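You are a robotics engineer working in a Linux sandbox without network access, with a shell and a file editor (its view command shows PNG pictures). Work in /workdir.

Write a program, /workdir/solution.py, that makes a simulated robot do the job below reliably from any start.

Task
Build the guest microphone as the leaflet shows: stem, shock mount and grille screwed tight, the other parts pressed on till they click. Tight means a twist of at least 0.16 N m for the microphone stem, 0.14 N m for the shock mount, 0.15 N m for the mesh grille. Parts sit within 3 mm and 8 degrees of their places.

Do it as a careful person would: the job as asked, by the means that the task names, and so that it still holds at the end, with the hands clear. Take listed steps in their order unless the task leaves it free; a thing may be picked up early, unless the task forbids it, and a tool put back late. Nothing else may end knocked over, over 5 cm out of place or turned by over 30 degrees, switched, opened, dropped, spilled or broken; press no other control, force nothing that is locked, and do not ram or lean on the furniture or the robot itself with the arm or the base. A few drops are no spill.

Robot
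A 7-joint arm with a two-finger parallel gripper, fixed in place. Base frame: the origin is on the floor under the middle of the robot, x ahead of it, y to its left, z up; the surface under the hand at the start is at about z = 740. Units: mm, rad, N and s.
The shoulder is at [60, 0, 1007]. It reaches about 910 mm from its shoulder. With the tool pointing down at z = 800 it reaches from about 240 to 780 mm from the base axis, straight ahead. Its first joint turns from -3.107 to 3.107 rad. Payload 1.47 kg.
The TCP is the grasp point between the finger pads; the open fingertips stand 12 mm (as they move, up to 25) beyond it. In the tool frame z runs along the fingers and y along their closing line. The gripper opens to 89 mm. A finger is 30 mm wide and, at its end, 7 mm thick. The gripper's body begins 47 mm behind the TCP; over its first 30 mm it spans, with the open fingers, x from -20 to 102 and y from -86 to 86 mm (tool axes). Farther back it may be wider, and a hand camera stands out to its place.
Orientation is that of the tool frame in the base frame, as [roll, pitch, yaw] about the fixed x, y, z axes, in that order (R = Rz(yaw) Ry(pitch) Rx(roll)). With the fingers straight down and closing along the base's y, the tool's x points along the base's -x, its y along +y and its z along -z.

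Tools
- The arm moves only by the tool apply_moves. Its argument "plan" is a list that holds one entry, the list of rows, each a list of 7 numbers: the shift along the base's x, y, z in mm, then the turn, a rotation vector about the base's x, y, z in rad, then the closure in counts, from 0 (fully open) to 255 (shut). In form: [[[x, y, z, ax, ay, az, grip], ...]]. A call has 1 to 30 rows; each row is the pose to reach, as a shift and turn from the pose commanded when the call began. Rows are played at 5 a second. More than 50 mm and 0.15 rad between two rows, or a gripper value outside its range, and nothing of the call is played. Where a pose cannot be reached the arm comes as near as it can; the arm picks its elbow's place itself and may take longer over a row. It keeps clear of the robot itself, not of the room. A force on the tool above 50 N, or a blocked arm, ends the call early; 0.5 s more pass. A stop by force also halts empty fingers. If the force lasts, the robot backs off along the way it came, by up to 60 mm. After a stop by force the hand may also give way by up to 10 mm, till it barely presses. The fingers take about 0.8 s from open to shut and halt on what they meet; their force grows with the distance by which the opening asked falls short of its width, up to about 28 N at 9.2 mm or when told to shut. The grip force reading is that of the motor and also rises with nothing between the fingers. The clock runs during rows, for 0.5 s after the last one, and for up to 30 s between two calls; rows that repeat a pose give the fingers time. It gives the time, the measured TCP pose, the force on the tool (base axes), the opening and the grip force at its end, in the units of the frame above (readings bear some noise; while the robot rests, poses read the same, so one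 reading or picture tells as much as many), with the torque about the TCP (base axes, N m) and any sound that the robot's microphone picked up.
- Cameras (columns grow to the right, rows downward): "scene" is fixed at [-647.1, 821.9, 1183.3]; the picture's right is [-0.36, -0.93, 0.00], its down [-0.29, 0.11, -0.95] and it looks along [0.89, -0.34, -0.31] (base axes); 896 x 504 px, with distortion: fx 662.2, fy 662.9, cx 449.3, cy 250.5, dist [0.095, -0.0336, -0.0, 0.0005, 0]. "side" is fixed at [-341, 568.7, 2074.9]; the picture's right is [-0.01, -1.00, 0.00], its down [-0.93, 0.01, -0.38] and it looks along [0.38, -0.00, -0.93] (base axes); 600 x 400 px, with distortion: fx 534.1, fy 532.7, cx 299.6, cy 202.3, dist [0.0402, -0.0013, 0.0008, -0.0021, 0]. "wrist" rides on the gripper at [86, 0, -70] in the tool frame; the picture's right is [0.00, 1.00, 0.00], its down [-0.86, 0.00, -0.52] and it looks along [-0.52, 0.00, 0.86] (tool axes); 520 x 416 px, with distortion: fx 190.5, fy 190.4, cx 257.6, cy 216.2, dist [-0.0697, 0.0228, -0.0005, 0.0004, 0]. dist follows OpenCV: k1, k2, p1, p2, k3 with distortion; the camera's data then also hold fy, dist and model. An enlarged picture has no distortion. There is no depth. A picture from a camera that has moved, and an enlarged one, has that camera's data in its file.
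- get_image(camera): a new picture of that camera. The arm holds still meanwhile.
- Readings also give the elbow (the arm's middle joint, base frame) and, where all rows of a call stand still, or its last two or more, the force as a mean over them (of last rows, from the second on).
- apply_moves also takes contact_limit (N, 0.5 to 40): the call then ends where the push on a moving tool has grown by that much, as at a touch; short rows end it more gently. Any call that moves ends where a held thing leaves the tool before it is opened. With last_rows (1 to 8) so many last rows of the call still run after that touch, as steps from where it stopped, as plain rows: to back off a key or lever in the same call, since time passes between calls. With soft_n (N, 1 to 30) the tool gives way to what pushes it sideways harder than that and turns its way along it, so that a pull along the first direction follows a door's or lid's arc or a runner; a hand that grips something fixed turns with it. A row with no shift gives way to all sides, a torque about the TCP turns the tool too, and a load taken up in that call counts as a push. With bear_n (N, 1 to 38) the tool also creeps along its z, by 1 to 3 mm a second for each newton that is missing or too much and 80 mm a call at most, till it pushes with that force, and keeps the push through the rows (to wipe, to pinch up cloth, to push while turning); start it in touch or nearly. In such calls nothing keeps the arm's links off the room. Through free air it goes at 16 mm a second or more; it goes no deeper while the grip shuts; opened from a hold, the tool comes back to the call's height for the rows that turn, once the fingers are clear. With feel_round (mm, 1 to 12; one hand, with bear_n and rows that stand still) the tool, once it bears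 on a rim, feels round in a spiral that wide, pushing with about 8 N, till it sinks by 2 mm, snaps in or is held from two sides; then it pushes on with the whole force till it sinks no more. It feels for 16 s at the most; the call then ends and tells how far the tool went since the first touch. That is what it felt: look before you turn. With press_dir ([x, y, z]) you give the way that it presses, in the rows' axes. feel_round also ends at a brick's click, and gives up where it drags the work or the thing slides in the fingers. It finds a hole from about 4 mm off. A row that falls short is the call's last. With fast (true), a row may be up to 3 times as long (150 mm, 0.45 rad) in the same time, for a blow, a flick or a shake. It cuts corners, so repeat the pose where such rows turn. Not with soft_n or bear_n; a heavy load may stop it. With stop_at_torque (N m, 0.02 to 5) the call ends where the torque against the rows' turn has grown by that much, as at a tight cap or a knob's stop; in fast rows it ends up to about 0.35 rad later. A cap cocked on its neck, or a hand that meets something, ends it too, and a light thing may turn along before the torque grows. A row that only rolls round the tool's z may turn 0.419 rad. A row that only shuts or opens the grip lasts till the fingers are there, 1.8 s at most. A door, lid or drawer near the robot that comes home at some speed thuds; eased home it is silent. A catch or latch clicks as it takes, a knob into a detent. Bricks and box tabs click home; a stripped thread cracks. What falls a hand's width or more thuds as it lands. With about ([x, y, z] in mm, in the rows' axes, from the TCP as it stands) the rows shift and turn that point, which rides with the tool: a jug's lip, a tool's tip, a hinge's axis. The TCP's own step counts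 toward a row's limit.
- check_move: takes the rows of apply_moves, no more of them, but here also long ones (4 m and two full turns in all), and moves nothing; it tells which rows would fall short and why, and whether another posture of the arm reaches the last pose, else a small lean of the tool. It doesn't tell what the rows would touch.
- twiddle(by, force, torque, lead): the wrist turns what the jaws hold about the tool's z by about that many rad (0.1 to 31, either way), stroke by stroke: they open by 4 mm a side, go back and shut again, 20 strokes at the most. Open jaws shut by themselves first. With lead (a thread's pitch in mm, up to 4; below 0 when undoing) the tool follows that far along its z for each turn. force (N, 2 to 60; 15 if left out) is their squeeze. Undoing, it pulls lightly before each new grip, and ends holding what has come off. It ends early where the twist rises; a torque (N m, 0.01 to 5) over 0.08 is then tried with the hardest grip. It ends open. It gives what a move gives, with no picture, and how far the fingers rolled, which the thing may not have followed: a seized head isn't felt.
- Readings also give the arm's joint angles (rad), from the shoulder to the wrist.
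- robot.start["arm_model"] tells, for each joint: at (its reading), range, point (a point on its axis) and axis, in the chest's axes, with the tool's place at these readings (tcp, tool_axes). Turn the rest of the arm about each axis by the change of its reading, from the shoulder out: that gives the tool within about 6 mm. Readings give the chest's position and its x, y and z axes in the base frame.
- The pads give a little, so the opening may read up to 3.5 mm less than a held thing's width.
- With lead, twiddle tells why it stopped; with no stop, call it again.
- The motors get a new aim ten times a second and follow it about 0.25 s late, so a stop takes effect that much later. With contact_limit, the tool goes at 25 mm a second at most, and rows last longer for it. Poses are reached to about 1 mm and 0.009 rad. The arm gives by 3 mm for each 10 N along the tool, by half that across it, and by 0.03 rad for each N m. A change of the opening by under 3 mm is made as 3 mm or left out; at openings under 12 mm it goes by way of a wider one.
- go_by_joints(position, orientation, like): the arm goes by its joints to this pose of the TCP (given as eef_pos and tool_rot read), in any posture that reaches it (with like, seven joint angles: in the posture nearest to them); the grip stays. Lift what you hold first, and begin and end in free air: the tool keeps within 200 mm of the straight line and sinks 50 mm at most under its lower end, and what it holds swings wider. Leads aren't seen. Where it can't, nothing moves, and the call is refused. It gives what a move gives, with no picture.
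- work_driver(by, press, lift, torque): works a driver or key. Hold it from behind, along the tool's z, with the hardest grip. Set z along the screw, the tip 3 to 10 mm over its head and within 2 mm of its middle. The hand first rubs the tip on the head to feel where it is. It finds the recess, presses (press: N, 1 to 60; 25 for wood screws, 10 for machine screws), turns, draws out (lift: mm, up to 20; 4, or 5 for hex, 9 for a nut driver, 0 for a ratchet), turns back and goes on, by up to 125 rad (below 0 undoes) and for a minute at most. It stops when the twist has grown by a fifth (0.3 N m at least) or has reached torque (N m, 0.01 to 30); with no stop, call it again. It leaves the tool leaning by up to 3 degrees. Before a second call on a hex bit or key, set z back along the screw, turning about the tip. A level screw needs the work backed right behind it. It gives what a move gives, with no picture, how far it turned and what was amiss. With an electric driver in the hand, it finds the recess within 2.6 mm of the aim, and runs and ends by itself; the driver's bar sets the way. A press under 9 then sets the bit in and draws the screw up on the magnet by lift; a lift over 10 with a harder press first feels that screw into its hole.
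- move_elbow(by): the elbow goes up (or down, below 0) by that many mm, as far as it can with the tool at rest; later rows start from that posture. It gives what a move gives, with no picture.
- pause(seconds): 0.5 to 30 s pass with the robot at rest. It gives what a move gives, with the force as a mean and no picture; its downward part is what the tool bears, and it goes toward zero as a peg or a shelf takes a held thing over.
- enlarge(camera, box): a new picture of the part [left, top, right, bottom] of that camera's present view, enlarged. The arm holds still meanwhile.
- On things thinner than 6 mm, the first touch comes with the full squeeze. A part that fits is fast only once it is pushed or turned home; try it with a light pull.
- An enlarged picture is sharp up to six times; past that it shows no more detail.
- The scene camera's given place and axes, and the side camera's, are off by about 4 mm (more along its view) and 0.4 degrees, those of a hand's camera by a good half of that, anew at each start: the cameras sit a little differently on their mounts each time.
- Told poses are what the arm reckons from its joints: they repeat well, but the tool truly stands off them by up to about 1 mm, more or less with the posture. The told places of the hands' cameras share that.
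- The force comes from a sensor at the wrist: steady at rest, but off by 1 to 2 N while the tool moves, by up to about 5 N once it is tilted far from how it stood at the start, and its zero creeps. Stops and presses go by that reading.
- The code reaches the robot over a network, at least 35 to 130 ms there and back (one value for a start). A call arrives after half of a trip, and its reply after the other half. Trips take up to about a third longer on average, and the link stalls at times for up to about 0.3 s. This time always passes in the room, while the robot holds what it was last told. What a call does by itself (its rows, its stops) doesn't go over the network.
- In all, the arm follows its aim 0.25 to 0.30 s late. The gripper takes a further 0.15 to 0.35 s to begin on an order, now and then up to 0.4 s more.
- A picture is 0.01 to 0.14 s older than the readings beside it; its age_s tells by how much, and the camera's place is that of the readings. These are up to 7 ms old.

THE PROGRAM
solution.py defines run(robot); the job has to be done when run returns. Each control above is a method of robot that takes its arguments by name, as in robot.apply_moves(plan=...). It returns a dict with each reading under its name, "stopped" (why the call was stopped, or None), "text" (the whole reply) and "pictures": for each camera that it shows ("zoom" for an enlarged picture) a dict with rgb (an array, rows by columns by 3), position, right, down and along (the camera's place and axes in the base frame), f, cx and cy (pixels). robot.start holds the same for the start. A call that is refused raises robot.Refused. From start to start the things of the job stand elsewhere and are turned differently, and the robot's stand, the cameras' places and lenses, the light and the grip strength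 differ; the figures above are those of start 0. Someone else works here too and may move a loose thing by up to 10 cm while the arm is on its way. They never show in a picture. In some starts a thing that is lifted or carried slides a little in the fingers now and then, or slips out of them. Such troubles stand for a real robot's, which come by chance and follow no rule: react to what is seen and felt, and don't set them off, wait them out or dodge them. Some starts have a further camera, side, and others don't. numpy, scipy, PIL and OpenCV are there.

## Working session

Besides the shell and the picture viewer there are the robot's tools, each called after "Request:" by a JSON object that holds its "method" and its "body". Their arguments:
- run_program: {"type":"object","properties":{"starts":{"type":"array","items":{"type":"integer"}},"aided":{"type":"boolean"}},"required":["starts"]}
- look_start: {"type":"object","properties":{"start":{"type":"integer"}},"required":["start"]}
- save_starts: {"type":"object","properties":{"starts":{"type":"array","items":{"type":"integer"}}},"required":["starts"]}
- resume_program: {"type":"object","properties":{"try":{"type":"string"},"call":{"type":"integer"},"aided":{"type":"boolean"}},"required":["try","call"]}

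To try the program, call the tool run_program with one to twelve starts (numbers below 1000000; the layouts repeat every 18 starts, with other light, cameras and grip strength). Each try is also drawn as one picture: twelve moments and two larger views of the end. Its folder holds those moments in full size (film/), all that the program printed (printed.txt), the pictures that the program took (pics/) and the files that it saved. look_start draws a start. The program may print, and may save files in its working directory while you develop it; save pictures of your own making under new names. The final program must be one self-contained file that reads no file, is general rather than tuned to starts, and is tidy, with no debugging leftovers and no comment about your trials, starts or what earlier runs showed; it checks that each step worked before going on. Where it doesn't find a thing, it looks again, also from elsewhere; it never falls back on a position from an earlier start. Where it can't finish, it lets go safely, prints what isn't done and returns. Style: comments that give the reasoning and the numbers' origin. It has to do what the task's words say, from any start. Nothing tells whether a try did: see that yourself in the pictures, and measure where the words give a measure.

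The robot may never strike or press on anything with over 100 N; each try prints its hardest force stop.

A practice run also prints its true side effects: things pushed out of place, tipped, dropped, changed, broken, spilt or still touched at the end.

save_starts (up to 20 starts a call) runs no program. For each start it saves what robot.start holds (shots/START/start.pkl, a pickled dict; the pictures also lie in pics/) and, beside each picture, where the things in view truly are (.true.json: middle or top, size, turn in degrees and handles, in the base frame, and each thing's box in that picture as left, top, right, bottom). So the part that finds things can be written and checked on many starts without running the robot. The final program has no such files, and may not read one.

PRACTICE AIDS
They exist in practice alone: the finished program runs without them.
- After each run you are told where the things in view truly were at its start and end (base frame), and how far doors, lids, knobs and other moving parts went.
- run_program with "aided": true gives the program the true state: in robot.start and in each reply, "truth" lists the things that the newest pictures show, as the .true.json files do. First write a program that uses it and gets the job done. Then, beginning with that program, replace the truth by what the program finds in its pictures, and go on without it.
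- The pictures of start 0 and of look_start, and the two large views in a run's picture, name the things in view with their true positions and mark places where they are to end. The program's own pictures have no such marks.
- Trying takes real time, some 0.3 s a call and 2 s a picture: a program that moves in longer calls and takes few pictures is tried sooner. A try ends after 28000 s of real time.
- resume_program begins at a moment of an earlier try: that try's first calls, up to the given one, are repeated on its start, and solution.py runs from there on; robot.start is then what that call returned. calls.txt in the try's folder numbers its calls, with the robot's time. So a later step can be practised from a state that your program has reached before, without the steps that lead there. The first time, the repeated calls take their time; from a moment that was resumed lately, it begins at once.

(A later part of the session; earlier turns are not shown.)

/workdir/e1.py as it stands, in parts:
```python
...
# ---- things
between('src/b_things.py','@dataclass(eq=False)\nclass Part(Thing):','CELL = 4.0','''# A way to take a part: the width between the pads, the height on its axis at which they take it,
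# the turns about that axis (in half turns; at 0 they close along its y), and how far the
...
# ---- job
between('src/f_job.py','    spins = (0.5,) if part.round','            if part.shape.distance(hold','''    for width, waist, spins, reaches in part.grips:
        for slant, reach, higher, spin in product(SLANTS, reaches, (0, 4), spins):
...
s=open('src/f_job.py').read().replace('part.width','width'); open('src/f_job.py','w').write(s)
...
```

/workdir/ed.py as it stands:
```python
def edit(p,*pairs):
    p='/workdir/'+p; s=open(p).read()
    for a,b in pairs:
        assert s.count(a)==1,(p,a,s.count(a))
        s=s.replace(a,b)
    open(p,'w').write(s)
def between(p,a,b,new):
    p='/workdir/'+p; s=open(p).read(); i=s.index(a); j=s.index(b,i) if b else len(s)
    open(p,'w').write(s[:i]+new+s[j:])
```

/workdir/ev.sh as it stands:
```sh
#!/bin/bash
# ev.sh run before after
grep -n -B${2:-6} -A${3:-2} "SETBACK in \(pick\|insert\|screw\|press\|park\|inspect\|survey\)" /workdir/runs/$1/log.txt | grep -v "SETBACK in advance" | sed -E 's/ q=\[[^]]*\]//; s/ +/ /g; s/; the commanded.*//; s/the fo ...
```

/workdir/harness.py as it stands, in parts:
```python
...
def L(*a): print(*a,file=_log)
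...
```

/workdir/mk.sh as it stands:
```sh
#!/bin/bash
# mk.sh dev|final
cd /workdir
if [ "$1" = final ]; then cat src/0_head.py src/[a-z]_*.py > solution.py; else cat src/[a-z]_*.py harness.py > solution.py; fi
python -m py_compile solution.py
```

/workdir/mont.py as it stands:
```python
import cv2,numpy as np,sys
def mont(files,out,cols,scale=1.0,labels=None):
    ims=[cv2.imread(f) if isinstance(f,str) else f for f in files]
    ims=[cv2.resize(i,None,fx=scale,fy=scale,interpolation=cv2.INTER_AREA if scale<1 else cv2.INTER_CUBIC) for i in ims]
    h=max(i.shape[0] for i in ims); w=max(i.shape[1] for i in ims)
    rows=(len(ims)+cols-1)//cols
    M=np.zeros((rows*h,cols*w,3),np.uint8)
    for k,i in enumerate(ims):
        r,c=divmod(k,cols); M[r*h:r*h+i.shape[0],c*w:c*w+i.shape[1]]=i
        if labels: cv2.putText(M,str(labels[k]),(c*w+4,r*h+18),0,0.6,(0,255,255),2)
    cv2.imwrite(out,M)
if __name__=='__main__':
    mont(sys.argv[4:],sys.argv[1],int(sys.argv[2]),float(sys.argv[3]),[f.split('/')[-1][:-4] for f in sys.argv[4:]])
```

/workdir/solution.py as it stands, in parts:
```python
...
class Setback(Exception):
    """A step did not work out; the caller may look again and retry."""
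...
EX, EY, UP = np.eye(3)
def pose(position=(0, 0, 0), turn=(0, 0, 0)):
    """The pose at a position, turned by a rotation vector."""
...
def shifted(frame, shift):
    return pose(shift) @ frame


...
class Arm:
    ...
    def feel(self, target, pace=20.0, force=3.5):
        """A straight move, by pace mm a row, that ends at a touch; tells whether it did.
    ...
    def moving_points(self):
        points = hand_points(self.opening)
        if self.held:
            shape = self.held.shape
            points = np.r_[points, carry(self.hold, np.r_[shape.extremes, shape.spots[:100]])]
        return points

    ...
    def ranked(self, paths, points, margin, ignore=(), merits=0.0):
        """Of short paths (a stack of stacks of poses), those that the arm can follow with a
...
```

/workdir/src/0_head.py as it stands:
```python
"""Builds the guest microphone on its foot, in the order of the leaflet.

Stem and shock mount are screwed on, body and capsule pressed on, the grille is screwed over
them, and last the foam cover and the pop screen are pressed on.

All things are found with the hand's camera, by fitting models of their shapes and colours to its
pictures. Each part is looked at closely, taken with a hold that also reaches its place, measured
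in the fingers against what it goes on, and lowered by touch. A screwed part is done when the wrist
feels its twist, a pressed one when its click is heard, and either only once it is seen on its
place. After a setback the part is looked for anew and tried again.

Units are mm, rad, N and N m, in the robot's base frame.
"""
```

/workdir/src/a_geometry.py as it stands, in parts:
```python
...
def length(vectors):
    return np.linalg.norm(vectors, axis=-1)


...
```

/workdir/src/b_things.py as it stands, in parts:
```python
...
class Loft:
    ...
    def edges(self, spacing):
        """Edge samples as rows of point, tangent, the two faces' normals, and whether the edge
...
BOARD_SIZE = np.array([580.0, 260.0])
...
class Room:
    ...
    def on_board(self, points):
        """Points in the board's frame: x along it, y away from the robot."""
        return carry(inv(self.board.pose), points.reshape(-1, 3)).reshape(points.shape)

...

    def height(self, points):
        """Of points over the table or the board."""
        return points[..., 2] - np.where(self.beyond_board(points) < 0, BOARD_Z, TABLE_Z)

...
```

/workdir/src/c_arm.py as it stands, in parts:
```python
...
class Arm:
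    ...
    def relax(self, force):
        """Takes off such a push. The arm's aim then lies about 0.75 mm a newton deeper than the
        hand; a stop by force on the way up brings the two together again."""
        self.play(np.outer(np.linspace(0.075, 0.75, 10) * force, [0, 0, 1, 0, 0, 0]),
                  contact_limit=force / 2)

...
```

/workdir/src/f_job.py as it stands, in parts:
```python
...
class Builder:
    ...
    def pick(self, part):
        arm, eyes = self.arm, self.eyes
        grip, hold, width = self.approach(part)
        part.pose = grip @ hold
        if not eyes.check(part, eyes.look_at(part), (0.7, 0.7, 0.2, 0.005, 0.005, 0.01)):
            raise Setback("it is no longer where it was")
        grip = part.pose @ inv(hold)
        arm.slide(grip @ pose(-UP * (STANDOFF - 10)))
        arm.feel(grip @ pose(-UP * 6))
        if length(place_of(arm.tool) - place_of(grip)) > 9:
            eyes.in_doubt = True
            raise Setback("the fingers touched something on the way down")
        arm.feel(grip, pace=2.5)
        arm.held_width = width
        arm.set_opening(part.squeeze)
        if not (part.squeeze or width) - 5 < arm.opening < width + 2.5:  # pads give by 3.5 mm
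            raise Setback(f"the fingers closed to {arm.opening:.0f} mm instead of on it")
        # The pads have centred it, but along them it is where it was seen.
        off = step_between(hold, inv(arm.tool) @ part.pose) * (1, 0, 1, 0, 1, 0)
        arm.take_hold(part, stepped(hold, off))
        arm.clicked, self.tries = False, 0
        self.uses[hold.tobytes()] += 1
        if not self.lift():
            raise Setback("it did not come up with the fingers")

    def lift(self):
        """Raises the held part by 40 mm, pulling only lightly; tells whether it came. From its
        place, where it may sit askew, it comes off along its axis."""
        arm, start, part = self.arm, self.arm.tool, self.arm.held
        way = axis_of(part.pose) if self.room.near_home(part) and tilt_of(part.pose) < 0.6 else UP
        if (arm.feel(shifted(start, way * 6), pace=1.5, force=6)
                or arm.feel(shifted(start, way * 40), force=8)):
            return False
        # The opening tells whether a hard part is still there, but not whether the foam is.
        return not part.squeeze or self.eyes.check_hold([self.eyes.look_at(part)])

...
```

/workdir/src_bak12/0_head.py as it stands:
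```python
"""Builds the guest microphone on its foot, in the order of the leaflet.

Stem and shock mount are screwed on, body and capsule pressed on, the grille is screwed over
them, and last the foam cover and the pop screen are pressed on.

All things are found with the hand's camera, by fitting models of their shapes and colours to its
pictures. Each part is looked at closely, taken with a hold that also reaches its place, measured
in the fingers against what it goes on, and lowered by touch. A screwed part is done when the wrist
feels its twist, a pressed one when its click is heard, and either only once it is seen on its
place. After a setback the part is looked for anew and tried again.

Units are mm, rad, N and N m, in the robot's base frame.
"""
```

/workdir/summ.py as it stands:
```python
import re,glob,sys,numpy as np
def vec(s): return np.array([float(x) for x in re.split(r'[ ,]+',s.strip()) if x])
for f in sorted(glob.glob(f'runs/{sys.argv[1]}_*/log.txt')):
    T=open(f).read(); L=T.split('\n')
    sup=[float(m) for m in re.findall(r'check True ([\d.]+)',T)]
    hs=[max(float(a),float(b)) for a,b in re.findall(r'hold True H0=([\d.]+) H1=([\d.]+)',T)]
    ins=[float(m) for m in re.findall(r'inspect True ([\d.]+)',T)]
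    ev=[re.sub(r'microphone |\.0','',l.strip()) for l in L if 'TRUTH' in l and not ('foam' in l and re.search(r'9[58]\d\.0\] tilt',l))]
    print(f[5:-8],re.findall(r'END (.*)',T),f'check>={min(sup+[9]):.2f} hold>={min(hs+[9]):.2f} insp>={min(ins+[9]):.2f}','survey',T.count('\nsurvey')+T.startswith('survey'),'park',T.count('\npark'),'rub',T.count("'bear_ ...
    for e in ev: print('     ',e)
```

```bash
cd /workdir && cp solution.py final_bak12.py && python - <<'E'
from ed import *
edit('src/b_things.py',
('''    def height(self, points):
''','''    def inward(self, point):
        """The level shift that takes a point to at least 70 mm from the board's edges."""
        local, inner = self.on_board(point)[:2], BOARD_SIZE / 2 - 70
        return self.board.pose[:3, :2] @ (local.clip(-inner, inner) - local)

    def height(self, points):
'''))
edit('src/f_job.py',
('''        if not self.lift():
            raise Setback("it did not come up with the fingers")

    def lift(self):
''','''        if not self.lift(self.way_in(part)):
            raise Setback("it did not come up with the fingers")

    def way_in(self, part):
        """The shift that brings the held part in from the board's edge as it rises, as far as
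        there is room. It is carried over the board, since the table ends close beside that."""
        arm = self.arm
        for shift in np.outer((1, 0.6, 0.3), self.room.inward(part.centre)):
            steps = np.r_[np.linspace(UP * 10, UP * 40 + shift, 6)[1:], [UP * 110 + shift]]
            if len(arm.ranked(shifted(arm.tool, steps)[None], arm.moving_points(), 12)):
                return shift
        return 0

    def lift(self, shift=0):
'''),
('''        if (arm.feel(shifted(start, way * 6), pace=1.5, force=6)
                or arm.feel(shifted(start, way * 40), force=8)):
''','''        if (arm.feel(shifted(start, way * 10), pace=1.5, force=6)
                or arm.feel(shifted(start, way * 40 + shift), force=8)):
'''))
E
sed -n 80,140p harness.py
```

```text
_wrap(Eyes,'inspect',_a)
def _a(s,r,t,v):
    L('  on_seat',r is not None,np.array(_sups[-12:]))
_wrap(Eyes,'find_on_seat',_a,False)
def _a(s,r,t,v,*a,**k): L(f'  check {r} {_sup[0]:.2f} pic {v.n}',_err(t)); _draw(v,[t]+([s.arm.held] if s.arm.held else []),'check')
_wrap(Eyes,'check',_a,False)
_ch=Eyes.check_hold
def _g(s,vs):
    h=s.arm.hold; p=s.arm.held; del _sups[:]; r=_ch(s,vs); tr=_truth.get(p.name)
    L(f'  hold {r} H0={_sups[0]:.2f} H1={np.nanmax(_sups[1:]):.2f} pic {vs[0].n} moved {step_between(h,s.arm.hold)*[1,1,1,57,57,57]}',_err(p),'tool err',tr and ((p.centre-tr['centre'])@s.arm.tool[:3,:3]).round(1))
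    for v in vs: _draw(v,[p],'hold')
    _pk.dump(dict(name=p.name,hold=h,tool=s.arm.tool,opening=s.arm.opening,truth=tr,views=[(cv2.imencode('.jpg',v.rgb,[1,97])[1],v.frame,v.focal,v.middle) for v in vs]),open(f'o/{vs[0].n:04d}_hold.pkl','wb'))
    return r
Eyes.check_hold=_g
_ap=Builder.approach
def _g(s,p):
    _pk.dump(dict(part=p.name,poses={t.name:t.pose for t in [s.room.board,*s.room.known()]},built=len(s.room.built),clutter=s.room.clutter.astype(np.float16),reply={k:v for k,v in s.arm.reply.items() if k not in('pictures','truth')}),open(f'o/{_n[0]:04d}_room.pkl','wb'))
    return _ap(s,p)
Builder.approach=_g
def _a(s,r,p): L(f'  approach slant={180-np.degrees(tilt_of(r[1])):.0f} lean={180-np.degrees(tilt_of(r[0])):.0f} hold={place_of(r[1])}')
_wrap(Builder,'approach',_a)
def _a(s,r,p): L(f'  inserted over_seat={p.pose[2,3]-s.room.home(p)[2,3]:.1f}')
_wrap(Builder,'insert',_a)
for _m in ('pick','park','screw','press','back_off','advance','retire'): _wrap(Builder,_m)
def _a(s,r,*a): _B[0]=s
_wrap(Builder,'__init__',_a,False)
_run=run
def run(robot):
    t0=_t.time()
    try: _run(_Proxy(robot))
    except Exception: L(_tb.format_exc()); print('CRASH',_tb.format_exc()[-300:])
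    L(f'END calls={_n[0]} real={_t.time()-t0:.0f} cpu={_t.process_time():.0f}')
```

```bash
cd /workdir && python - <<'E'
from ed import *
edit('harness.py',
("def _a(s,r,*a): _B[0]=s\n","def _a(s,r,p): L(f'  way_in {p.name} wanted={length(s.room.inward(p.centre)):.0f} got={length(r*np.ones(3)):.0f} at {s.room.on_board(p.centre).round()}')\n_wrap(Builder,'way_in',_a,False)\ndef _a(s,r,*a): _B[0]=s\n"))
E
awk 'length>100 {print FILENAME": "FNR}' src/*.py; ./mk.sh dev
```

```text
(no output)
```

Request:
{"method": "run_program", "body": {"starts": [153,154,155,156,157,158,163], "aided": true}}

```text
start 153: the program ran to its end; ended at 849 s after 514 calls; force stops 0; side effects: none; picture: runs/071_start153/film.png
truly, at the start (base frame, mm): microphone stem middle [163.0, 629.0, 759.0], turned 32.0 degrees; shock mount middle [229.0, 709.0, 766.0], turned 174.0 degrees; microphone body middle [324.0, 396.0, 767.0], turned 15.0 degrees; microphone capsule middle [232.0, 294.0, 751.0], turned -44.0 degrees; mesh grille middle [494.0, 392.0, 769.0], turned 177.0 degrees; foam cover middle [350.0, 223.0, 775.0], turned 102.0 degrees; pop screen middle [110.0, 704.0, 857.0], turned -45.0 degrees; purple t-shirt middle [724.0, 354.0, 784.0], its own corners (two of the hem, then the upper outer ends) [[652.0, 415.0, 743.0], [744.0, 360.0, 742.0], [576.0, 320.0, 752.0], [718.0, 445.0, 741.0]], the middle of its top edge [780.0, 254.0, 745.0], 12% lying open
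truly, at the end (base frame, mm): microphone stem middle [292.0, 505.0, 799.0], turned -156.0 degrees; shock mount middle [292.0, 505.0, 846.0], turned 102.0 degrees; microphone body middle [292.0, 505.0, 890.0], turned -149.0 degrees; microphone capsule middle [292.0, 505.0, 940.0], turned -170.0 degrees; mesh grille middle [292.0, 505.0, 945.0], turned -165.0 degrees; foam cover middle [292.0, 505.0, 954.0], turned 119.0 degrees; pop screen middle [239.0, 560.0, 876.0], turned -46.0 degrees; microphone foot middle [273.0, 525.0, 763.0], turned -46.0 degrees; green work board middle [244.0, 498.0, 751.0], turned -45.0 degrees; guest microphone leaflet middle [517.0, 729.0, 873.0], turned -62.0 degrees
The microphone is built.

start 154: the program ran to its end; ended at 734 s after 454 calls; force stops 0; side effects: none; picture: runs/071_start154/film.png
truly, at the start (base frame, mm): microphone stem middle [97.0, 563.0, 759.0], turned 114.0 degrees; shock mount middle [-9.0, 609.0, 768.0], turned -39.0 degrees; microphone body middle [392.0, 436.0, 767.0], turned -5.0 degrees; microphone capsule middle [123.0, 417.0, 757.0], turned 109.0 degrees; mesh grille middle [461.0, 264.0, 763.0], turned -180.0 degrees; foam cover middle [277.0, 229.0, 775.0], turned -56.0 degrees; pop screen middle [74.0, 668.0, 857.0], turned -45.0 degrees; microphone foot middle [237.0, 491.0, 763.0], turned -45.0 degrees; green work board middle [209.0, 463.0, 751.0], turned -45.0 degrees; guest microphone leaflet middle [383.0, 700.0, 873.0], turned -37.0 degrees
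truly, at the end (base frame, mm): microphone stem middle [256.0, 470.0, 799.0], turned -69.0 degrees; shock mount middle [256.0, 470.0, 846.0], turned -72.0 degrees; microphone body middle [256.0, 470.0, 890.0], turned -27.0 degrees; microphone capsule middle [256.0, 470.0, 940.0], turned 85.0 degrees; mesh grille middle [256.0, 470.0, 945.0], turned -159.0 degrees; foam cover middle [256.0, 470.0, 954.0], turned -30.0 degrees; pop screen middle [203.0, 525.0, 876.0], turned -45.0 degrees; microphone foot middle [236.0, 490.0, 763.0], turned -46.0 degrees; green work board middle [208.0, 463.0, 751.0], turned -45.0 degrees; guest microphone leaflet middle [383.0, 700.0, 873.0], turned -37.0 degrees
The microphone is built.

start 155: the program ran to its end; ended at 645 s after 404 calls; force stops 0; side effects: none; picture: runs/071_start155/film.png
truly, at the start (base frame, mm): microphone stem middle [366.0, 98.0, 759.0], turned 115.0 degrees; shock mount middle [325.0, 308.0, 768.0], turned 18.0 degrees; microphone body middle [438.0, -56.0, 767.0], turned -46.0 degrees; microphone capsule middle [302.0, 102.0, 757.0], turned 140.0 degrees; mesh grille middle [528.0, -114.0, 769.0], turned -18.0 degrees; foam cover middle [400.0, -174.0, 775.0], turned 100.0 degrees; pop screen middle [475.0, 320.0, 857.0], turned -90.0 degrees; microphone foot middle [465.0, 80.0, 763.0], turned -90.0 degrees; green work board middle [425.0, 80.0, 751.0], turned -90.0 degrees; guest microphone leaflet middle [711.0, 100.0, 873.0], turned -79.0 degrees
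truly, at the end (base frame, mm): microphone stem middle [465.0, 51.0, 799.0], turned -36.0 degrees; shock mount middle [465.0, 51.0, 846.0], turned -15.0 degrees; microphone body middle [465.0, 51.0, 890.0], turned 112.0 degrees; microphone capsule middle [465.0, 51.0, 940.0], turned 107.0 degrees; mesh grille middle [465.0, 51.0, 945.0], turned 8.0 degrees; foam cover middle [465.0, 51.0, 954.0], turned 107.0 degrees; pop screen middle [466.0, 127.0, 876.0], turned -91.0 degrees; microphone foot middle [465.0, 79.0, 763.0], turned -91.0 degrees; green work board middle [425.0, 80.0, 751.0], turned -90.0 degrees; guest microphone leaflet middle [711.0, 100.0, 873.0], turned -79.0 degrees
The microphone is built.

start 156: the program ran to its end; ended at 660 s after 415 calls; force stops 0; side effects: none; picture: runs/071_start156/film.png
truly, at the start (base frame, mm): microphone stem middle [89.0, 588.0, 759.0], turned 74.0 degrees; shock mount middle [192.0, 658.0, 768.0], turned 91.0 degrees; microphone body middle [309.0, 368.0, 767.0], turned 144.0 degrees; microphone capsule middle [173.0, 440.0, 757.0], turned -60.0 degrees; mesh grille middle [450.0, 334.0, 769.0], turned 7.0 degrees; foam cover middle [354.0, 281.0, 775.0], turned -67.0 degrees; pop screen middle [110.0, 704.0, 857.0], turned -45.0 degrees
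truly, at the end (base frame, mm): microphone stem middle [293.0, 506.0, 799.0], turned 179.0 degrees; shock mount middle [293.0, 506.0, 846.0], turned 90.0 degrees; microphone body middle [293.0, 506.0, 890.0], turned -39.0 degrees; microphone capsule middle [293.0, 506.0, 940.0], turned -79.0 degrees; mesh grille middle [293.0, 506.0, 945.0], turned 39.0 degrees; foam cover middle [293.0, 506.0, 954.0], turned -64.0 degrees; pop screen middle [239.0, 560.0, 876.0], turned -44.0 degrees; microphone foot middle [273.0, 526.0, 763.0], turned -45.0 degrees; green work board middle [244.0, 498.0, 751.0], turned -45.0 degrees; guest microphone leaflet middle [521.0, 726.0, 873.0], turned -47.0 degrees
The microphone is built.

start 157: the program ran to its end; ended at 1022 s after 642 calls; force stops 0; side effects: none; picture: runs/071_start157/film.png
truly, at the start (base frame, mm): microphone stem middle [78.0, 511.0, 759.0], turned 78.0 degrees; shock mount middle [125.0, 675.0, 768.0], turned -60.0 degrees; microphone body middle [305.0, 390.0, 767.0], turned -25.0 degrees; microphone capsule middle [303.0, 465.0, 757.0], turned -47.0 degrees; mesh grille middle [233.0, 235.0, 767.0], turned 120.0 degrees; foam cover middle [441.0, 424.0, 774.0], turned -128.0 degrees; pop screen middle [39.0, 704.0, 857.0], turned -45.0 degrees; purple t-shirt middle [654.0, 354.0, 784.0], its own corners (two of the hem, then the upper outer ends) [[582.0, 415.0, 743.0], [674.0, 360.0, 742.0], [506.0, 320.0, 752.0], [647.0, 445.0, 741.0]], the middle of its top edge [709.0, 254.0, 745.0], 12% lying open; microphone foot middle [202.0, 527.0, 763.0], turned -45.0 degrees
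truly, at the end (base frame, mm): microphone stem middle [220.0, 506.0, 799.0], turned 4.0 degrees; shock mount middle [220.0, 506.0, 846.0], turned -62.0 degrees; microphone body middle [220.0, 506.0, 890.0], turned -43.0 degrees; microphone capsule middle [220.0, 506.0, 940.0], turned -11.0 degrees; mesh grille middle [220.0, 506.0, 945.0], turned 117.0 degrees; foam cover middle [220.0, 506.0, 954.0], turned -123.0 degrees; pop screen middle [168.0, 561.0, 876.0], turned -45.0 degrees; microphone foot middle [201.0, 526.0, 763.0], turned -47.0 degrees; green work board middle [173.0, 499.0, 751.0], turned -45.0 degrees; guest microphone leaflet middle [380.0, 784.0, 873.0], turned -57.0 degrees
mesh grille: it is not to be seen on its place
foam cover: the pads no longer feel it
foam cover: it is not to be seen on its place
foam cover: the pads no longer feel it
foam cover: the pads no longer feel it
foam cover: it is not to be seen on its place
The microphone is built.

start 158: the program ran to its end; ended at 728 s after 470 calls; force stops 0; side effects: none; picture: runs/071_start158/film.png
truly, at the start (base frame, mm): microphone stem middle [319.0, 285.0, 759.0], turned -150.0 degrees; shock mount middle [303.0, 425.0, 768.0], turned -60.0 degrees; microphone body middle [244.0, 167.0, 767.0], turned 175.0 degrees; microphone capsule middle [297.0, 190.0, 757.0], turned 68.0 degrees; mesh grille middle [470.0, -30.0, 769.0], turned -16.0 degrees; foam cover middle [332.0, -50.0, 775.0], turned 32.0 degrees; pop screen middle [425.0, 470.0, 857.0], turned -90.0 degrees
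truly, at the end (base frame, mm): microphone stem middle [415.0, 199.0, 799.0], turned -61.0 degrees; shock mount middle [415.0, 199.0, 846.0], turned -92.0 degrees; microphone body middle [415.0, 199.0, 890.0], turned 165.0 degrees; microphone capsule middle [415.0, 199.0, 940.0], turned 70.0 degrees; mesh grille middle [415.0, 199.0, 945.0], turned 7.0 degrees; foam cover middle [415.0, 199.0, 954.0], turned 80.0 degrees; pop screen middle [419.0, 275.0, 876.0], turned -93.0 degrees; microphone foot middle [417.0, 227.0, 763.0], turned -93.0 degrees; green work board middle [375.0, 230.0, 751.0], turned -90.0 degrees; guest microphone leaflet middle [723.0, 176.0, 873.0], turned -98.0 degrees
shock mount: the fingers closed to 0 mm instead of on it
The microphone is built.

start 163: the program ran to its end; ended at 729 s after 449 calls; force stops 0; side effects: none; picture: runs/071_start163/film.png
truly, at the start (base frame, mm): microphone stem middle [95.0, 605.0, 759.0], turned -97.0 degrees; shock mount middle [216.0, 805.0, 762.0], turned -169.0 degrees; microphone body middle [225.0, 340.0, 767.0], turned -137.0 degrees; microphone capsule middle [293.0, 631.0, 757.0], turned -70.0 degrees; mesh grille middle [487.0, 320.0, 768.0], turned -61.0 degrees; foam cover middle [469.0, 476.0, 773.0], turned 163.0 degrees; pop screen middle [110.0, 704.0, 857.0], turned -45.0 degrees; green work board middle [244.0, 499.0, 751.0], turned -45.0 degrees; microphone foot middle [272.0, 527.0, 763.0], turned -45.0 degrees
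truly, at the end (base frame, mm): microphone stem middle [292.0, 508.0, 799.0], turned -16.0 degrees; shock mount middle [292.0, 508.0, 846.0], turned -115.0 degrees; microphone body middle [292.0, 508.0, 890.0], turned -143.0 degrees; microphone capsule middle [292.0, 508.0, 940.0], turned -92.0 degrees; mesh grille middle [292.0, 508.0, 945.0], turned -20.0 degrees; foam cover middle [292.0, 508.0, 954.0], turned 170.0 degrees; pop screen middle [239.0, 561.0, 876.0], turned -45.0 degrees; microphone foot middle [273.0, 527.0, 763.0], turned -45.0 degrees; green work board middle [244.0, 499.0, 751.0], turned -45.0 degrees; guest microphone leaflet middle [535.0, 676.0, 873.0], turned -55.0 degrees
foam cover: the pads no longer feel it
The microphone is built.
```

```bash
cd /workdir; grep -h way_in runs/071_*/log.txt | sed 's/microphone //; s/ \+/ /g' | awk '{print}' | grep -v "wanted=0 " | tr '\n' ';'; echo; python summ.py 071 | cut -c1-200 | head -40; W=170 ./ev.sh 071_start158 9 2
```

```text
 way_in shock mount wanted=77 got=0 at [-160. 137. 27.]; way_in capsule wanted=94 got=94 at [ 135. -154. 12.]; way_in mesh grille wanted=20 got=20 at [175. 80. 29.]; way_in foam cover wanted=79 got=79 at [ 269. -122. 34.]; way_in pop screen wanted=22 got=0 at [-242. 48. 118.]; way_in stem wanted=22 got=22 at [-122. -82. 20.]; way_in shock mount wanted=37 got=0 at [-257. -53. 29.]; way_in body wanted=45 got=45 at [151. 105. 28.]; way_in capsule wanted=35 got=35 at [-28. -95. 18.]; way_in mesh grille wanted=100 got=100 at [320. 35. 23.]; way_in foam cover wanted=59 got=59 at [ 214. -119. 34.]; way_in pop screen wanted=19 got=0 at [-239. 47. 119.]; way_in shock mount wanted=42 got=42 at [-229. -101. 30.]; way_in capsule wanted=64 got=64 at [ -23. -124. 18.]; way_in mesh grille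 wanted=42 got=42 at [192. 102. 30.]; way_in foam cover wanted=32 got=32 at [252. -27. 35.]; way_in pop screen wanted=21 got=0 at [-241. 50. 118.]; way_in shock mount wanted=14 got=14 at [-149. 74. 29.]; way_in capsule wanted=34 got=34 at [ -9. -94. 18.]; way_in mesh grille wanted=42 got=42 at [262. 29. 30.]; way_in foam cover wanted=21 got=21 at [232. -77. 34.]; way_in pop screen wanted=20 got=0 at [-240. 48. 118.]; way_in shock mount wanted=30 got=30 at [-158. 90. 28.]; way_in capsule wanted=6 got=2 at [118. 66. 18.]; way_in mesh grille wanted=85 got=85 at [ 230. -145. 27.]; way_in foam cover wanted=79 got=79 at [244. 136. 34.]; way_in foam cover wanted=31 got=31 at [242. 82. 37.]; way_in foam cover wanted=3 got=0 at [121. 63. 37.]; way_in foam cover wanted=17 got=0 at [168. 77. 37.]; way_in pop screen wanted=19 got=0 at [-239. 47. 119.]; way_in body wanted=73 got=0 at [ 68. -133. 27.]; way_in capsule wanted=20 got=20 at [ 41. -80. 18.]; way_in mesh grille wanted=53 got=53 at [261. 93. 29.]; way_in foam cover wanted=61 got=61 at [281. -45. 34.]; way_in pop screen wanted=19 got=0 at [-239. 49. 118.]; way_in shock mount wanted=137 got=0 at [-237. 196. 22.]; way_in body wanted=66 got=66 at [ 99. -126. 28.]; way_in capsule wanted=69 got=21 at [-59. 129. 17.]; way_in mesh grille wanted=79 got=79 at [299. 46. 28.]; way_in foam cover wanted=83 got=83 at [175. 143. 32.]; way_in pop screen wanted=19 got=0 at [-239. 49. 118.];
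071_start153 ['calls=514 real=795 cpu=142'] check>=0.32 hold>=0.52 insp>=0.90 survey 4 park 0 rub 3 spiral 2 cramped 0 false 14 thud 0 slants ['78', '30', '65', '90', '0', '0', '20']
      TRUTH mesh grille [494, 392, 769] -> [425, 431, 769] tilt 0 at #338
071_start154 ['calls=454 real=685 cpu=78'] check>=0.38 hold>=0.59 insp>=0.89 survey 1 park 1 rub 1 spiral 0 cramped 0 false 8 thud 0 slants ['90', '78', '0', '65', '0', '0', '0', '10']
071_start155 ['calls=404 real=608 cpu=67'] check>=0.37 hold>=0.57 insp>=0.88 survey 1 park 0 rub 1 spiral 0 cramped 0 false 8 thud 0 slants ['65', '0', '65', '0', '0', '0', '0']
071_start156 ['calls=415 real=632 cpu=72'] check>=0.41 hold>=0.55 insp>=0.80 survey 1 park 0 rub 0 spiral 0 cramped 0 false 8 thud 0 slants ['78', '0', '65', '0', '0', '0', '20']
071_start157 ['calls=642 real=906 cpu=179'] check>=0.39 hold>=0.47 insp>=0.95 survey 5 park 1 rub 1 spiral 1 cramped 0 false 20 thud 2 slants ['65', '0', '78', '0', '10', '0', '140', '40', '78', '20']
071_start158 ['calls=470 real=683 cpu=95'] check>=0.41 hold>=0.50 insp>=0.91 survey 2 park 0 rub 2 spiral 1 cramped 0 false 9 thud 0 slants ['78', '0', '0', '65', '0', '0', '0', '0']
      TRUTH shock mount [303, 425, 768] -> [325, 368, 768] tilt 0 at #119
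      TRUTH shock mount [325, 368, 768] -> [332, 350, 768] tilt 0 at #120
071_start163 ['calls=449 real=642 cpu=76'] check>=0.38 hold>=0.56 insp>=0.99 survey 1 park 0 rub 3 spiral 0 cramped 0 false 7 thud 0 slants ['65', '30', '65', '0', '0', '0', '20']
128- #117 t=208.4 n=5 [47.86 72.96 -28.35 0 0 0.31 42.98] -> [303.2, 424.5, 850.5] w=74.0 F=[-0.3, 0.1, 0.4] Mz=0.01 
129- approach slant=0 lean=0 hold=[0 0 33.23]
130- check True 0.74 pic 118 shock mount c=[302.6 424.9 769 ] tilt=0.3 err=[-0.4 -0.1 1 ] true tilt=0
131- TRUTH shock mount [303.0, 425.0, 768.0] -> [325.0, 368.0, 768.0] tilt 0 at #119
132- #119 t=209.7 n=3 [-0.61 0.05 -10.28 0.01 0 0 42.98] -> [302.4, 424.2, 839.8] w=74.0 F=[-0.3, -0.3, 0.1] Mz=0.01 
133- TRUTH shock mount [325.0, 368.0, 768.0] -> [332.0, 350.0, 768.0] tilt 0 at #120
134- #120 t=212.4 n=3 [0.22 0.62 -53.58 0 0 0 42.98] {'cl': 3.5} -> [302.1, 425.0, 786.4] w=74.0 F=[-0.2, -0.3, 0.3] Mz=0.01 
135- #121 t=213.5 n=3 [0.53 -0.15 -6.18 0 0 0 42.98] {'cl': 3.5} -> [303.0, 424.9, 779.6] w=74.0 F=[-0.4, -0.3, 0.3] Mz=0.0 
136- #122 t=215.1 n=1 [0 0 0 0 0 0 255.] -> [303.0, 424.9, 779.8] w=0.0 F=[-0.2, -0.1, 0.2] Mz=0.01 
137:SETBACK in pick: the fingers closed to 0 mm instead of on it
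139-back_off cpu=52
```

```bash
cd /workdir && n=$(grep -n "^insert mesh grille" runs/071_start157/log.txt | head -1 | cut -d: -f1); tail -n +$n runs/071_start157/log.txt | sed -E 's/ q=\[[^]]*\]//; s/ +/ /g; s/; the commanded.*//; s/the force on the tool changed by as much as was asked/TOUCH/; s/\[ /[/g; s/\. / /g; s/-0 /0 /g; s/microphone //g; s/contact_limit/cl/' | grep -v "^ #" | cut -c1-170 | head -90
```

```text
insert mesh grille cpu=61
 hold True H0=0.62 H1=0.62 pic 284 moved [0.52 -0.2 0.59 0.01 -0.22 0 ] mesh grille c=[224.5 496.2 1017.6] tilt=0.4 err=[1.5 1.2 2.6] true tilt=1 tool err [1.5 -0.2 -2.9]
 check True 0.67 pic 286 foot c=[199.9 527 763 ] tilt=0.0 err=[-1.1 1 0 ] true tilt=0 yaw=-46.5/-46.0
 check True 0.56 pic 284 shock mount c=[218.7 506 846 ] tilt=0.0 err=[-1.3 0 0 ] true tilt=0
 check True 0.67 pic 284 body c=[218.5 506.3 889.5] tilt=0.0 err=[-1.5 0.3 -0.5] true tilt=0
 check True 0.81 pic 284 capsule c=[218.7 505.9 940 ] tilt=0.0 err=[-1.3 -0.1 0 ] true tilt=0
 hold True H0=0.71 H1=0.71 pic 288 moved [0.04 -0.11 0.07 0.01 -0.07 0 ] mesh grille c=[218.5 507 985.6] tilt=0.1 err=[1.5 2 2.6] true tilt=0 tool err [1.8 -0.9 -2.9]
 check False 0.00 pic 288 shock mount c=[218.7 505.9 846 ] tilt=0.0 err=[-1.3 -0.1 0 ] true tilt=0
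 check True 0.65 pic 288 body c=[217.9 505.5 889.5] tilt=0.0 err=[-2.1 -0.5 -0.5] true tilt=0
 check True 0.74 pic 288 capsule c=[218.5 505.8 940 ] tilt=0.0 err=[-1.5 -0.2 0 ] true tilt=0
 inserted over_seat=6.3
screw mesh grille cpu=62
 check True 0.58 pic 303 mesh grille c=[221.1 507.3 951.6] tilt=0.2 err=[0.1 1.3 3.6] true tilt=0
SETBACK in screw: it is not to be seen on its place
SETBACK in advance: it is not to be seen on its place
back_off cpu=62
advance mesh grille cpu=62
survey cpu=62
 spot 0.82 0.83 foot c=[199.3 526.1 763 ] tilt=0.0 err=[-1.7 0.1 0 ] true tilt=0 yaw=-46.5/-47.0
 spot 0.73 0.83 pop screen c=[36.8 708 857.5] tilt=0.3 err=[-2.2 4 0.5] true tilt=0 yaw=-44.4/-45.0
 spot 1.03 1.04 foam cover c=[440.4 423.3 771.4] tilt=7.5 err=[-0.6 -0.7 -2.6] true tilt=11
 = foot c=[199.3 526.1 763 ] tilt=0.0 err=[-1.7 0.1 0 ] true tilt=0 yaw=-46.5/-47.0
 = leaflet c=[367.6 775.5 872.8] tilt=0.0
 = pop screen's holder c=[37.1 708.4 754.5] tilt=0.3
 = stem c=[218.5 505.8 799 ] tilt=0.0 err=[-2.5 -0.2 0 ] true tilt=0
 = shock mount c=[218.5 505.8 846 ] tilt=0.0 err=[-2.5 -0.2 0 ] true tilt=0
 = body c=[218.5 505.8 889.5] tilt=0.0 err=[-2.5 -0.2 -0.5] true tilt=0
 = capsule c=[218.5 505.8 940 ] tilt=0.0 err=[-2.5 -0.2 0 ] true tilt=0
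 = mesh grille c=[221.1 507.3 951.6] tilt=0.2 err=[0.1 1.3 3.6] true tilt=0
 = foam cover c=[440.4 423.3 771.4] tilt=7.5 err=[-0.6 -0.7 -2.6] true tilt=11
 = pop screen c=[36.8 708 857.5] tilt=0.3 err=[-2.2 4 0.5] true tilt=0 yaw=-44.4/-45.0
 correction [0.48 1.76 -3.37 0 0 0 ]
inspect mesh grille cpu=81
 on_seat True [0.51 0.51 0.23 0.26 0.25 0.13 0.14 0.21 0.21 0.17 0.17 0.17]
 inspect True 1.03 mesh grille c=[219.7 505.7 948.7] tilt=0.6 err=[-1.3 -0.3 0.7] true tilt=0
screw mesh grille cpu=83
 check True 0.53 pic 334 mesh grille c=[220.3 506.1 949.2] tilt=0.3 err=[-0.7 0.1 1.2] true tilt=0
 check True 0.49 pic 370 mesh grille c=[219.5 506.2 945.7] tilt=0.2 err=[-1.5 0.2 0.7] true tilt=0
advance foam cover cpu=83
inspect foam cover cpu=83
 inspect True 1.20 foam cover c=[439.9 424.3 773.5] tilt=10.9 err=[-1.1 0.3 -0.5] true tilt=11
pick foam cover cpu=85
approach foam cover cpu=85
 approach slant=0 lean=11 hold=[0 0 51.23]
 check True 0.65 pic 383 foam cover c=[440 424.3 773.5] tilt=10.9 err=[-1 0.3 -0.5] true tilt=11
 way_in foam cover wanted=79 got=79 at [244 136 34.]
 hold True H0=0.67 H1=0.68 pic 390 moved [0.37 -0.08 0.33 0 0 0 ] foam cover c=[369.4 387.7 812.7] tilt=11.3 err=[-0.6 -0.3 -0.3] true tilt=12 tool err [-0.6 -0.2 0.4]
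insert foam cover cpu=85
SETBACK in insert: the pads no longer feel it
SETBACK in advance: the pads no longer feel it
back_off cpu=85
 hold True H0=0.10 H1=0.51 pic 395 moved [-30.62 -0.07 -20.35 -0.01 -35.34 0 ] foam cover c=[275.5 459.2 1061.1] tilt=39.2 err=[-125.5 71.2 286.1] true tilt=180 tool err 
advance foam cover cpu=89
insert foam cover cpu=89
 hold True H0=0.25 H1=0.47 pic 398 moved [0.93 0.01 1.23 0 4.56 0 ] foam cover c=[227.2 498.7 1040.6] tilt=4.5 err=[-173.8 110.7 265.6] true tilt=180 tool err [146.8 -204
 check True 0.71 pic 400 foot c=[197.1 527.1 763 ] tilt=0.0 err=[-3.9 1.1 0 ] true tilt=0 yaw=-46.5/-47.0
 check False 0.00 pic 398 body c=[216.4 506.8 889.5] tilt=0.0 err=[-4.6 0.8 -0.5] true tilt=0
 check False 0.00 pic 398 capsule c=[216.4 506.8 940 ] tilt=0.0 err=[-4.6 0.8 0 ] true tilt=0
 check False 0.00 pic 398 mesh grille c=[216.4 506.8 944.5] tilt=0.0 err=[-4.6 0.8 -0.5] true tilt=0
 hold True H0=0.45 H1=0.56 pic 402 moved [0.72 0.06 0.88 -0.01 0 -0.01] foam cover c=[218.1 507.3 1008.8] tilt=0.3 err=[-182.9 119.3 233.8] true tilt=180 tool err [113.9 
 check True 0.96 pic 402 body c=[218.5 506.6 889.5] tilt=0.0 err=[-2.5 0.6 -0.5] true tilt=0
 check False 0.00 pic 402 capsule c=[218.5 506.6 940 ] tilt=0.0 err=[-2.5 0.6 0 ] true tilt=0
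 check False 0.00 pic 402 mesh grille c=[218.5 506.6 944.5] tilt=0.0 err=[-2.5 0.6 -0.5] true tilt=0
 inserted over_seat=2.0
press foam cover cpu=100
 check False 0.10 pic 412 foam cover c=[218.5 506.6 955.1] tilt=0.0 err=[-182.5 118.6 180.1] true tilt=180
SETBACK in press: it is not to be seen on its place
SETBACK in advance: it is not to be seen on its place
back_off cpu=100
advance foam cover cpu=100
inspect foam cover cpu=100
 on_seat False [0.13 0.13 0.08 0.07 0.14 0.15 0.12 0.12 0.14 0.14 0.15 0.15]
 inspect False 0.22 foam cover c=[218.5 506.6 955.1] tilt=0.0 err=[-182.5 118.6 180.1] true tilt=180
survey cpu=103
 spot 0.92 0.92 foot c=[199.3 526.9 763 ] tilt=0.0 err=[-1.7 0.9 0 ] true tilt=0 yaw=-46.5/-47.0
 spot 0.62 0.53 pop screen c=[36.8 708 857.5] tilt=0.3 err=[-1.2 4 0.5] true tilt=0 yaw=-44.4/-45.0
 spot 1.04 0.62 foam cover c=[401.1 388.4 774.3] tilt=179.5 err=[0.1 0.4 -0.7] true tilt=180
 = foot c=[199.3 526.9 763 ] tilt=0.0 err=[-1.7 0.9 0 ] true tilt=0 yaw=-46.5/-47.0
 = leaflet c=[367.6 775.5 872.8] tilt=0.0
 = pop screen's holder c=[37.1 708.4 754.5] tilt=0.3
 = stem c=[218.5 506.6 799 ] tilt=0.0 err=[-2.5 0.6 0 ] true tilt=0
 = shock mount c=[218.5 506.6 846 ] tilt=0.0 err=[-2.5 0.6 0 ] true tilt=0
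 = body c=[218.5 506.6 889.5] tilt=0.0 err=[-2.5 0.6 -0.5] true tilt=0
 = capsule c=[218.5 506.6 940 ] tilt=0.0 err=[-2.5 0.6 0 ] true tilt=0
 = mesh grille c=[218.5 506.6 944.5] tilt=0.0 err=[-2.5 0.6 -0.5] true tilt=0
 = foam cover c=[401.1 388.4 774.3] tilt=179.5 err=[0.1 0.4 -0.7] true tilt=180
 = pop screen c=[36.8 708 857.5] tilt=0.3 err=[-1.2 4 0.5] true tilt=0 yaw=-44.4/-45.0
 correction [0.48 1.76 -3.37 0 0 0 ]
inspect foam cover cpu=121
 inspect True 1.20 foam cover c=[400.3 388.1 776.9] tilt=179.6 err=[-0.7 0.1 1.9] true tilt=180
```

```bash
cd /workdir && ls runs/071_start157/o | grep hold.jpg | tr '\n' ' '; python mont.py v/m.jpg 3 0.8 runs/071_start157/o/0390_hold.jpg runs/071_start157/o/0395_hold.jpg runs/071_start157/o/0398_hold.jpg runs/071_start157/o/0399_hold.jpg runs/071_start157/o/0402_hold.jpg runs/071_start157/o/0403_hold.jpg && echo ok;  n=$(grep -n "way_in foam" runs/071_start157/log.txt | head -1 | cut -d: -f1); tail -n +$n runs/071_start157/log.txt | sed -E 's/ q=\[[^]]*\]//; s/ +/ /g; s/; the commanded.*//; s/the force on the tool changed by as much as was asked/TOUCH/; s/\[ /[/g; s/\. / /g; s/-0 /0 /g; s/microphone //g; s/contact_limit/cl/' | grep -v "^ =\|^ spot\|^ correction" | cut -c1-165 | head -16
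```

```text
0053_hold.jpg 0054_hold.jpg 0057_hold.jpg 0058_hold.jpg 0134_hold.jpg 0135_hold.jpg 0138_hold.jpg 0139_hold.jpg 0204_hold.jpg 0205_hold.jpg 0208_hold.jpg 0209_hold.jpg 0245_hold.jpg 0246_hold.jpg 0249_hold.jpg 0250_hold.jpg 0284_hold.jpg 0285_hold.jpg 0288_hold.jpg 0289_hold.jpg 0390_hold.jpg 0395_hold.jpg 0398_hold.jpg 0399_hold.jpg 0402_hold.jpg 0403_hold.jpg 0460_hold.jpg 0465_hold.jpg 0504_hold.jpg 0509_hold.jpg 0556_hold.jpg 0559_hold.jpg 0560_hold.jpg 0563_hold.jpg 0564_hold.jpg 0618_hold.jpg 0619_hold.jpg 0622_hold.jpg 0623_hold.jpg ok
 way_in foam cover wanted=79 got=79 at [244 136 34.]
 #388 t=633.8 n=7 [0 0 10 0 0 0 111.74] {'cl': 6} -> [442.6, 427.2, 805.8] w=50.4 F=[-0.5, -0.5, 0.1] Mz=0.0 
 #389 t=637.8 n=5 [-69.9 -36.75 29.7 0 0 0 111.74] {'cl': 8} -> [372.5, 390.4, 835.0] w=49.9 F=[-0.6, -0.7, -0.1] Mz=0.0 
 hold True H0=0.67 H1=0.68 pic 390 moved [0.37 -0.08 0.33 0 0 0 ] foam cover c=[369.4 387.7 812.7] tilt=11.3 err=[-0.6 -0.3 -0.3] true tilt=12 tool err [-0.6 -0.2 0.
insert foam cover cpu=85
 #392 t=640.9 n=12 [-143.07 110.12 229.35 0.16 -0.12 0.43 111.74] -> [282.8, 471.7, 1028.0] w=49.6 F=[-0.3, -0.4, -0.4] Mz=0.0 thud stopped in row 10: the held thing
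SETBACK in insert: the pads no longer feel it
SETBACK in advance: the pads no longer feel it
back_off cpu=85
 #393 t=642.9 n=7 [0 0 10 0 0 0 111.74] {'cl': 6} -> [282.8, 471.6, 1038.4] w=49.6 F=[-0.4, -0.3, -0.1] Mz=0.0 
 #394 t=644.7 n=2 [0 0.1 29.6 0 0 0 111.74] {'cl': 8} -> [283.1, 471.1, 1067.9] w=49.6 F=[-0.3, -0.4, 0.1] Mz=0.0 
 hold True H0=0.10 H1=0.51 pic 395 moved [-30.62 -0.07 -20.35 -0.01 -35.34 0 ] foam cover c=[275.5 459.2 1061.1] tilt=39.2 err=[-125.5 71.2 286.1] true tilt=180 tool
advance foam cover cpu=89
insert foam cover cpu=89
 #397 t=650.5 n=9 [-50.81 33.05 -12.05 0.57 -0.38 -0.05 111.74] -> [231.6, 504.8, 1055.3] w=49.6 F=[-0.4, -0.3, -0.5] Mz=-0.02 
 hold True H0=0.25 H1=0.47 pic 398 moved [0.93 0.01 1.23 0 4.56 0 ] foam cover c=[227.2 498.7 1040.6] tilt=4.5 err=[-173.8 110.7 265.6] true tilt=180 tool err [146.8
```

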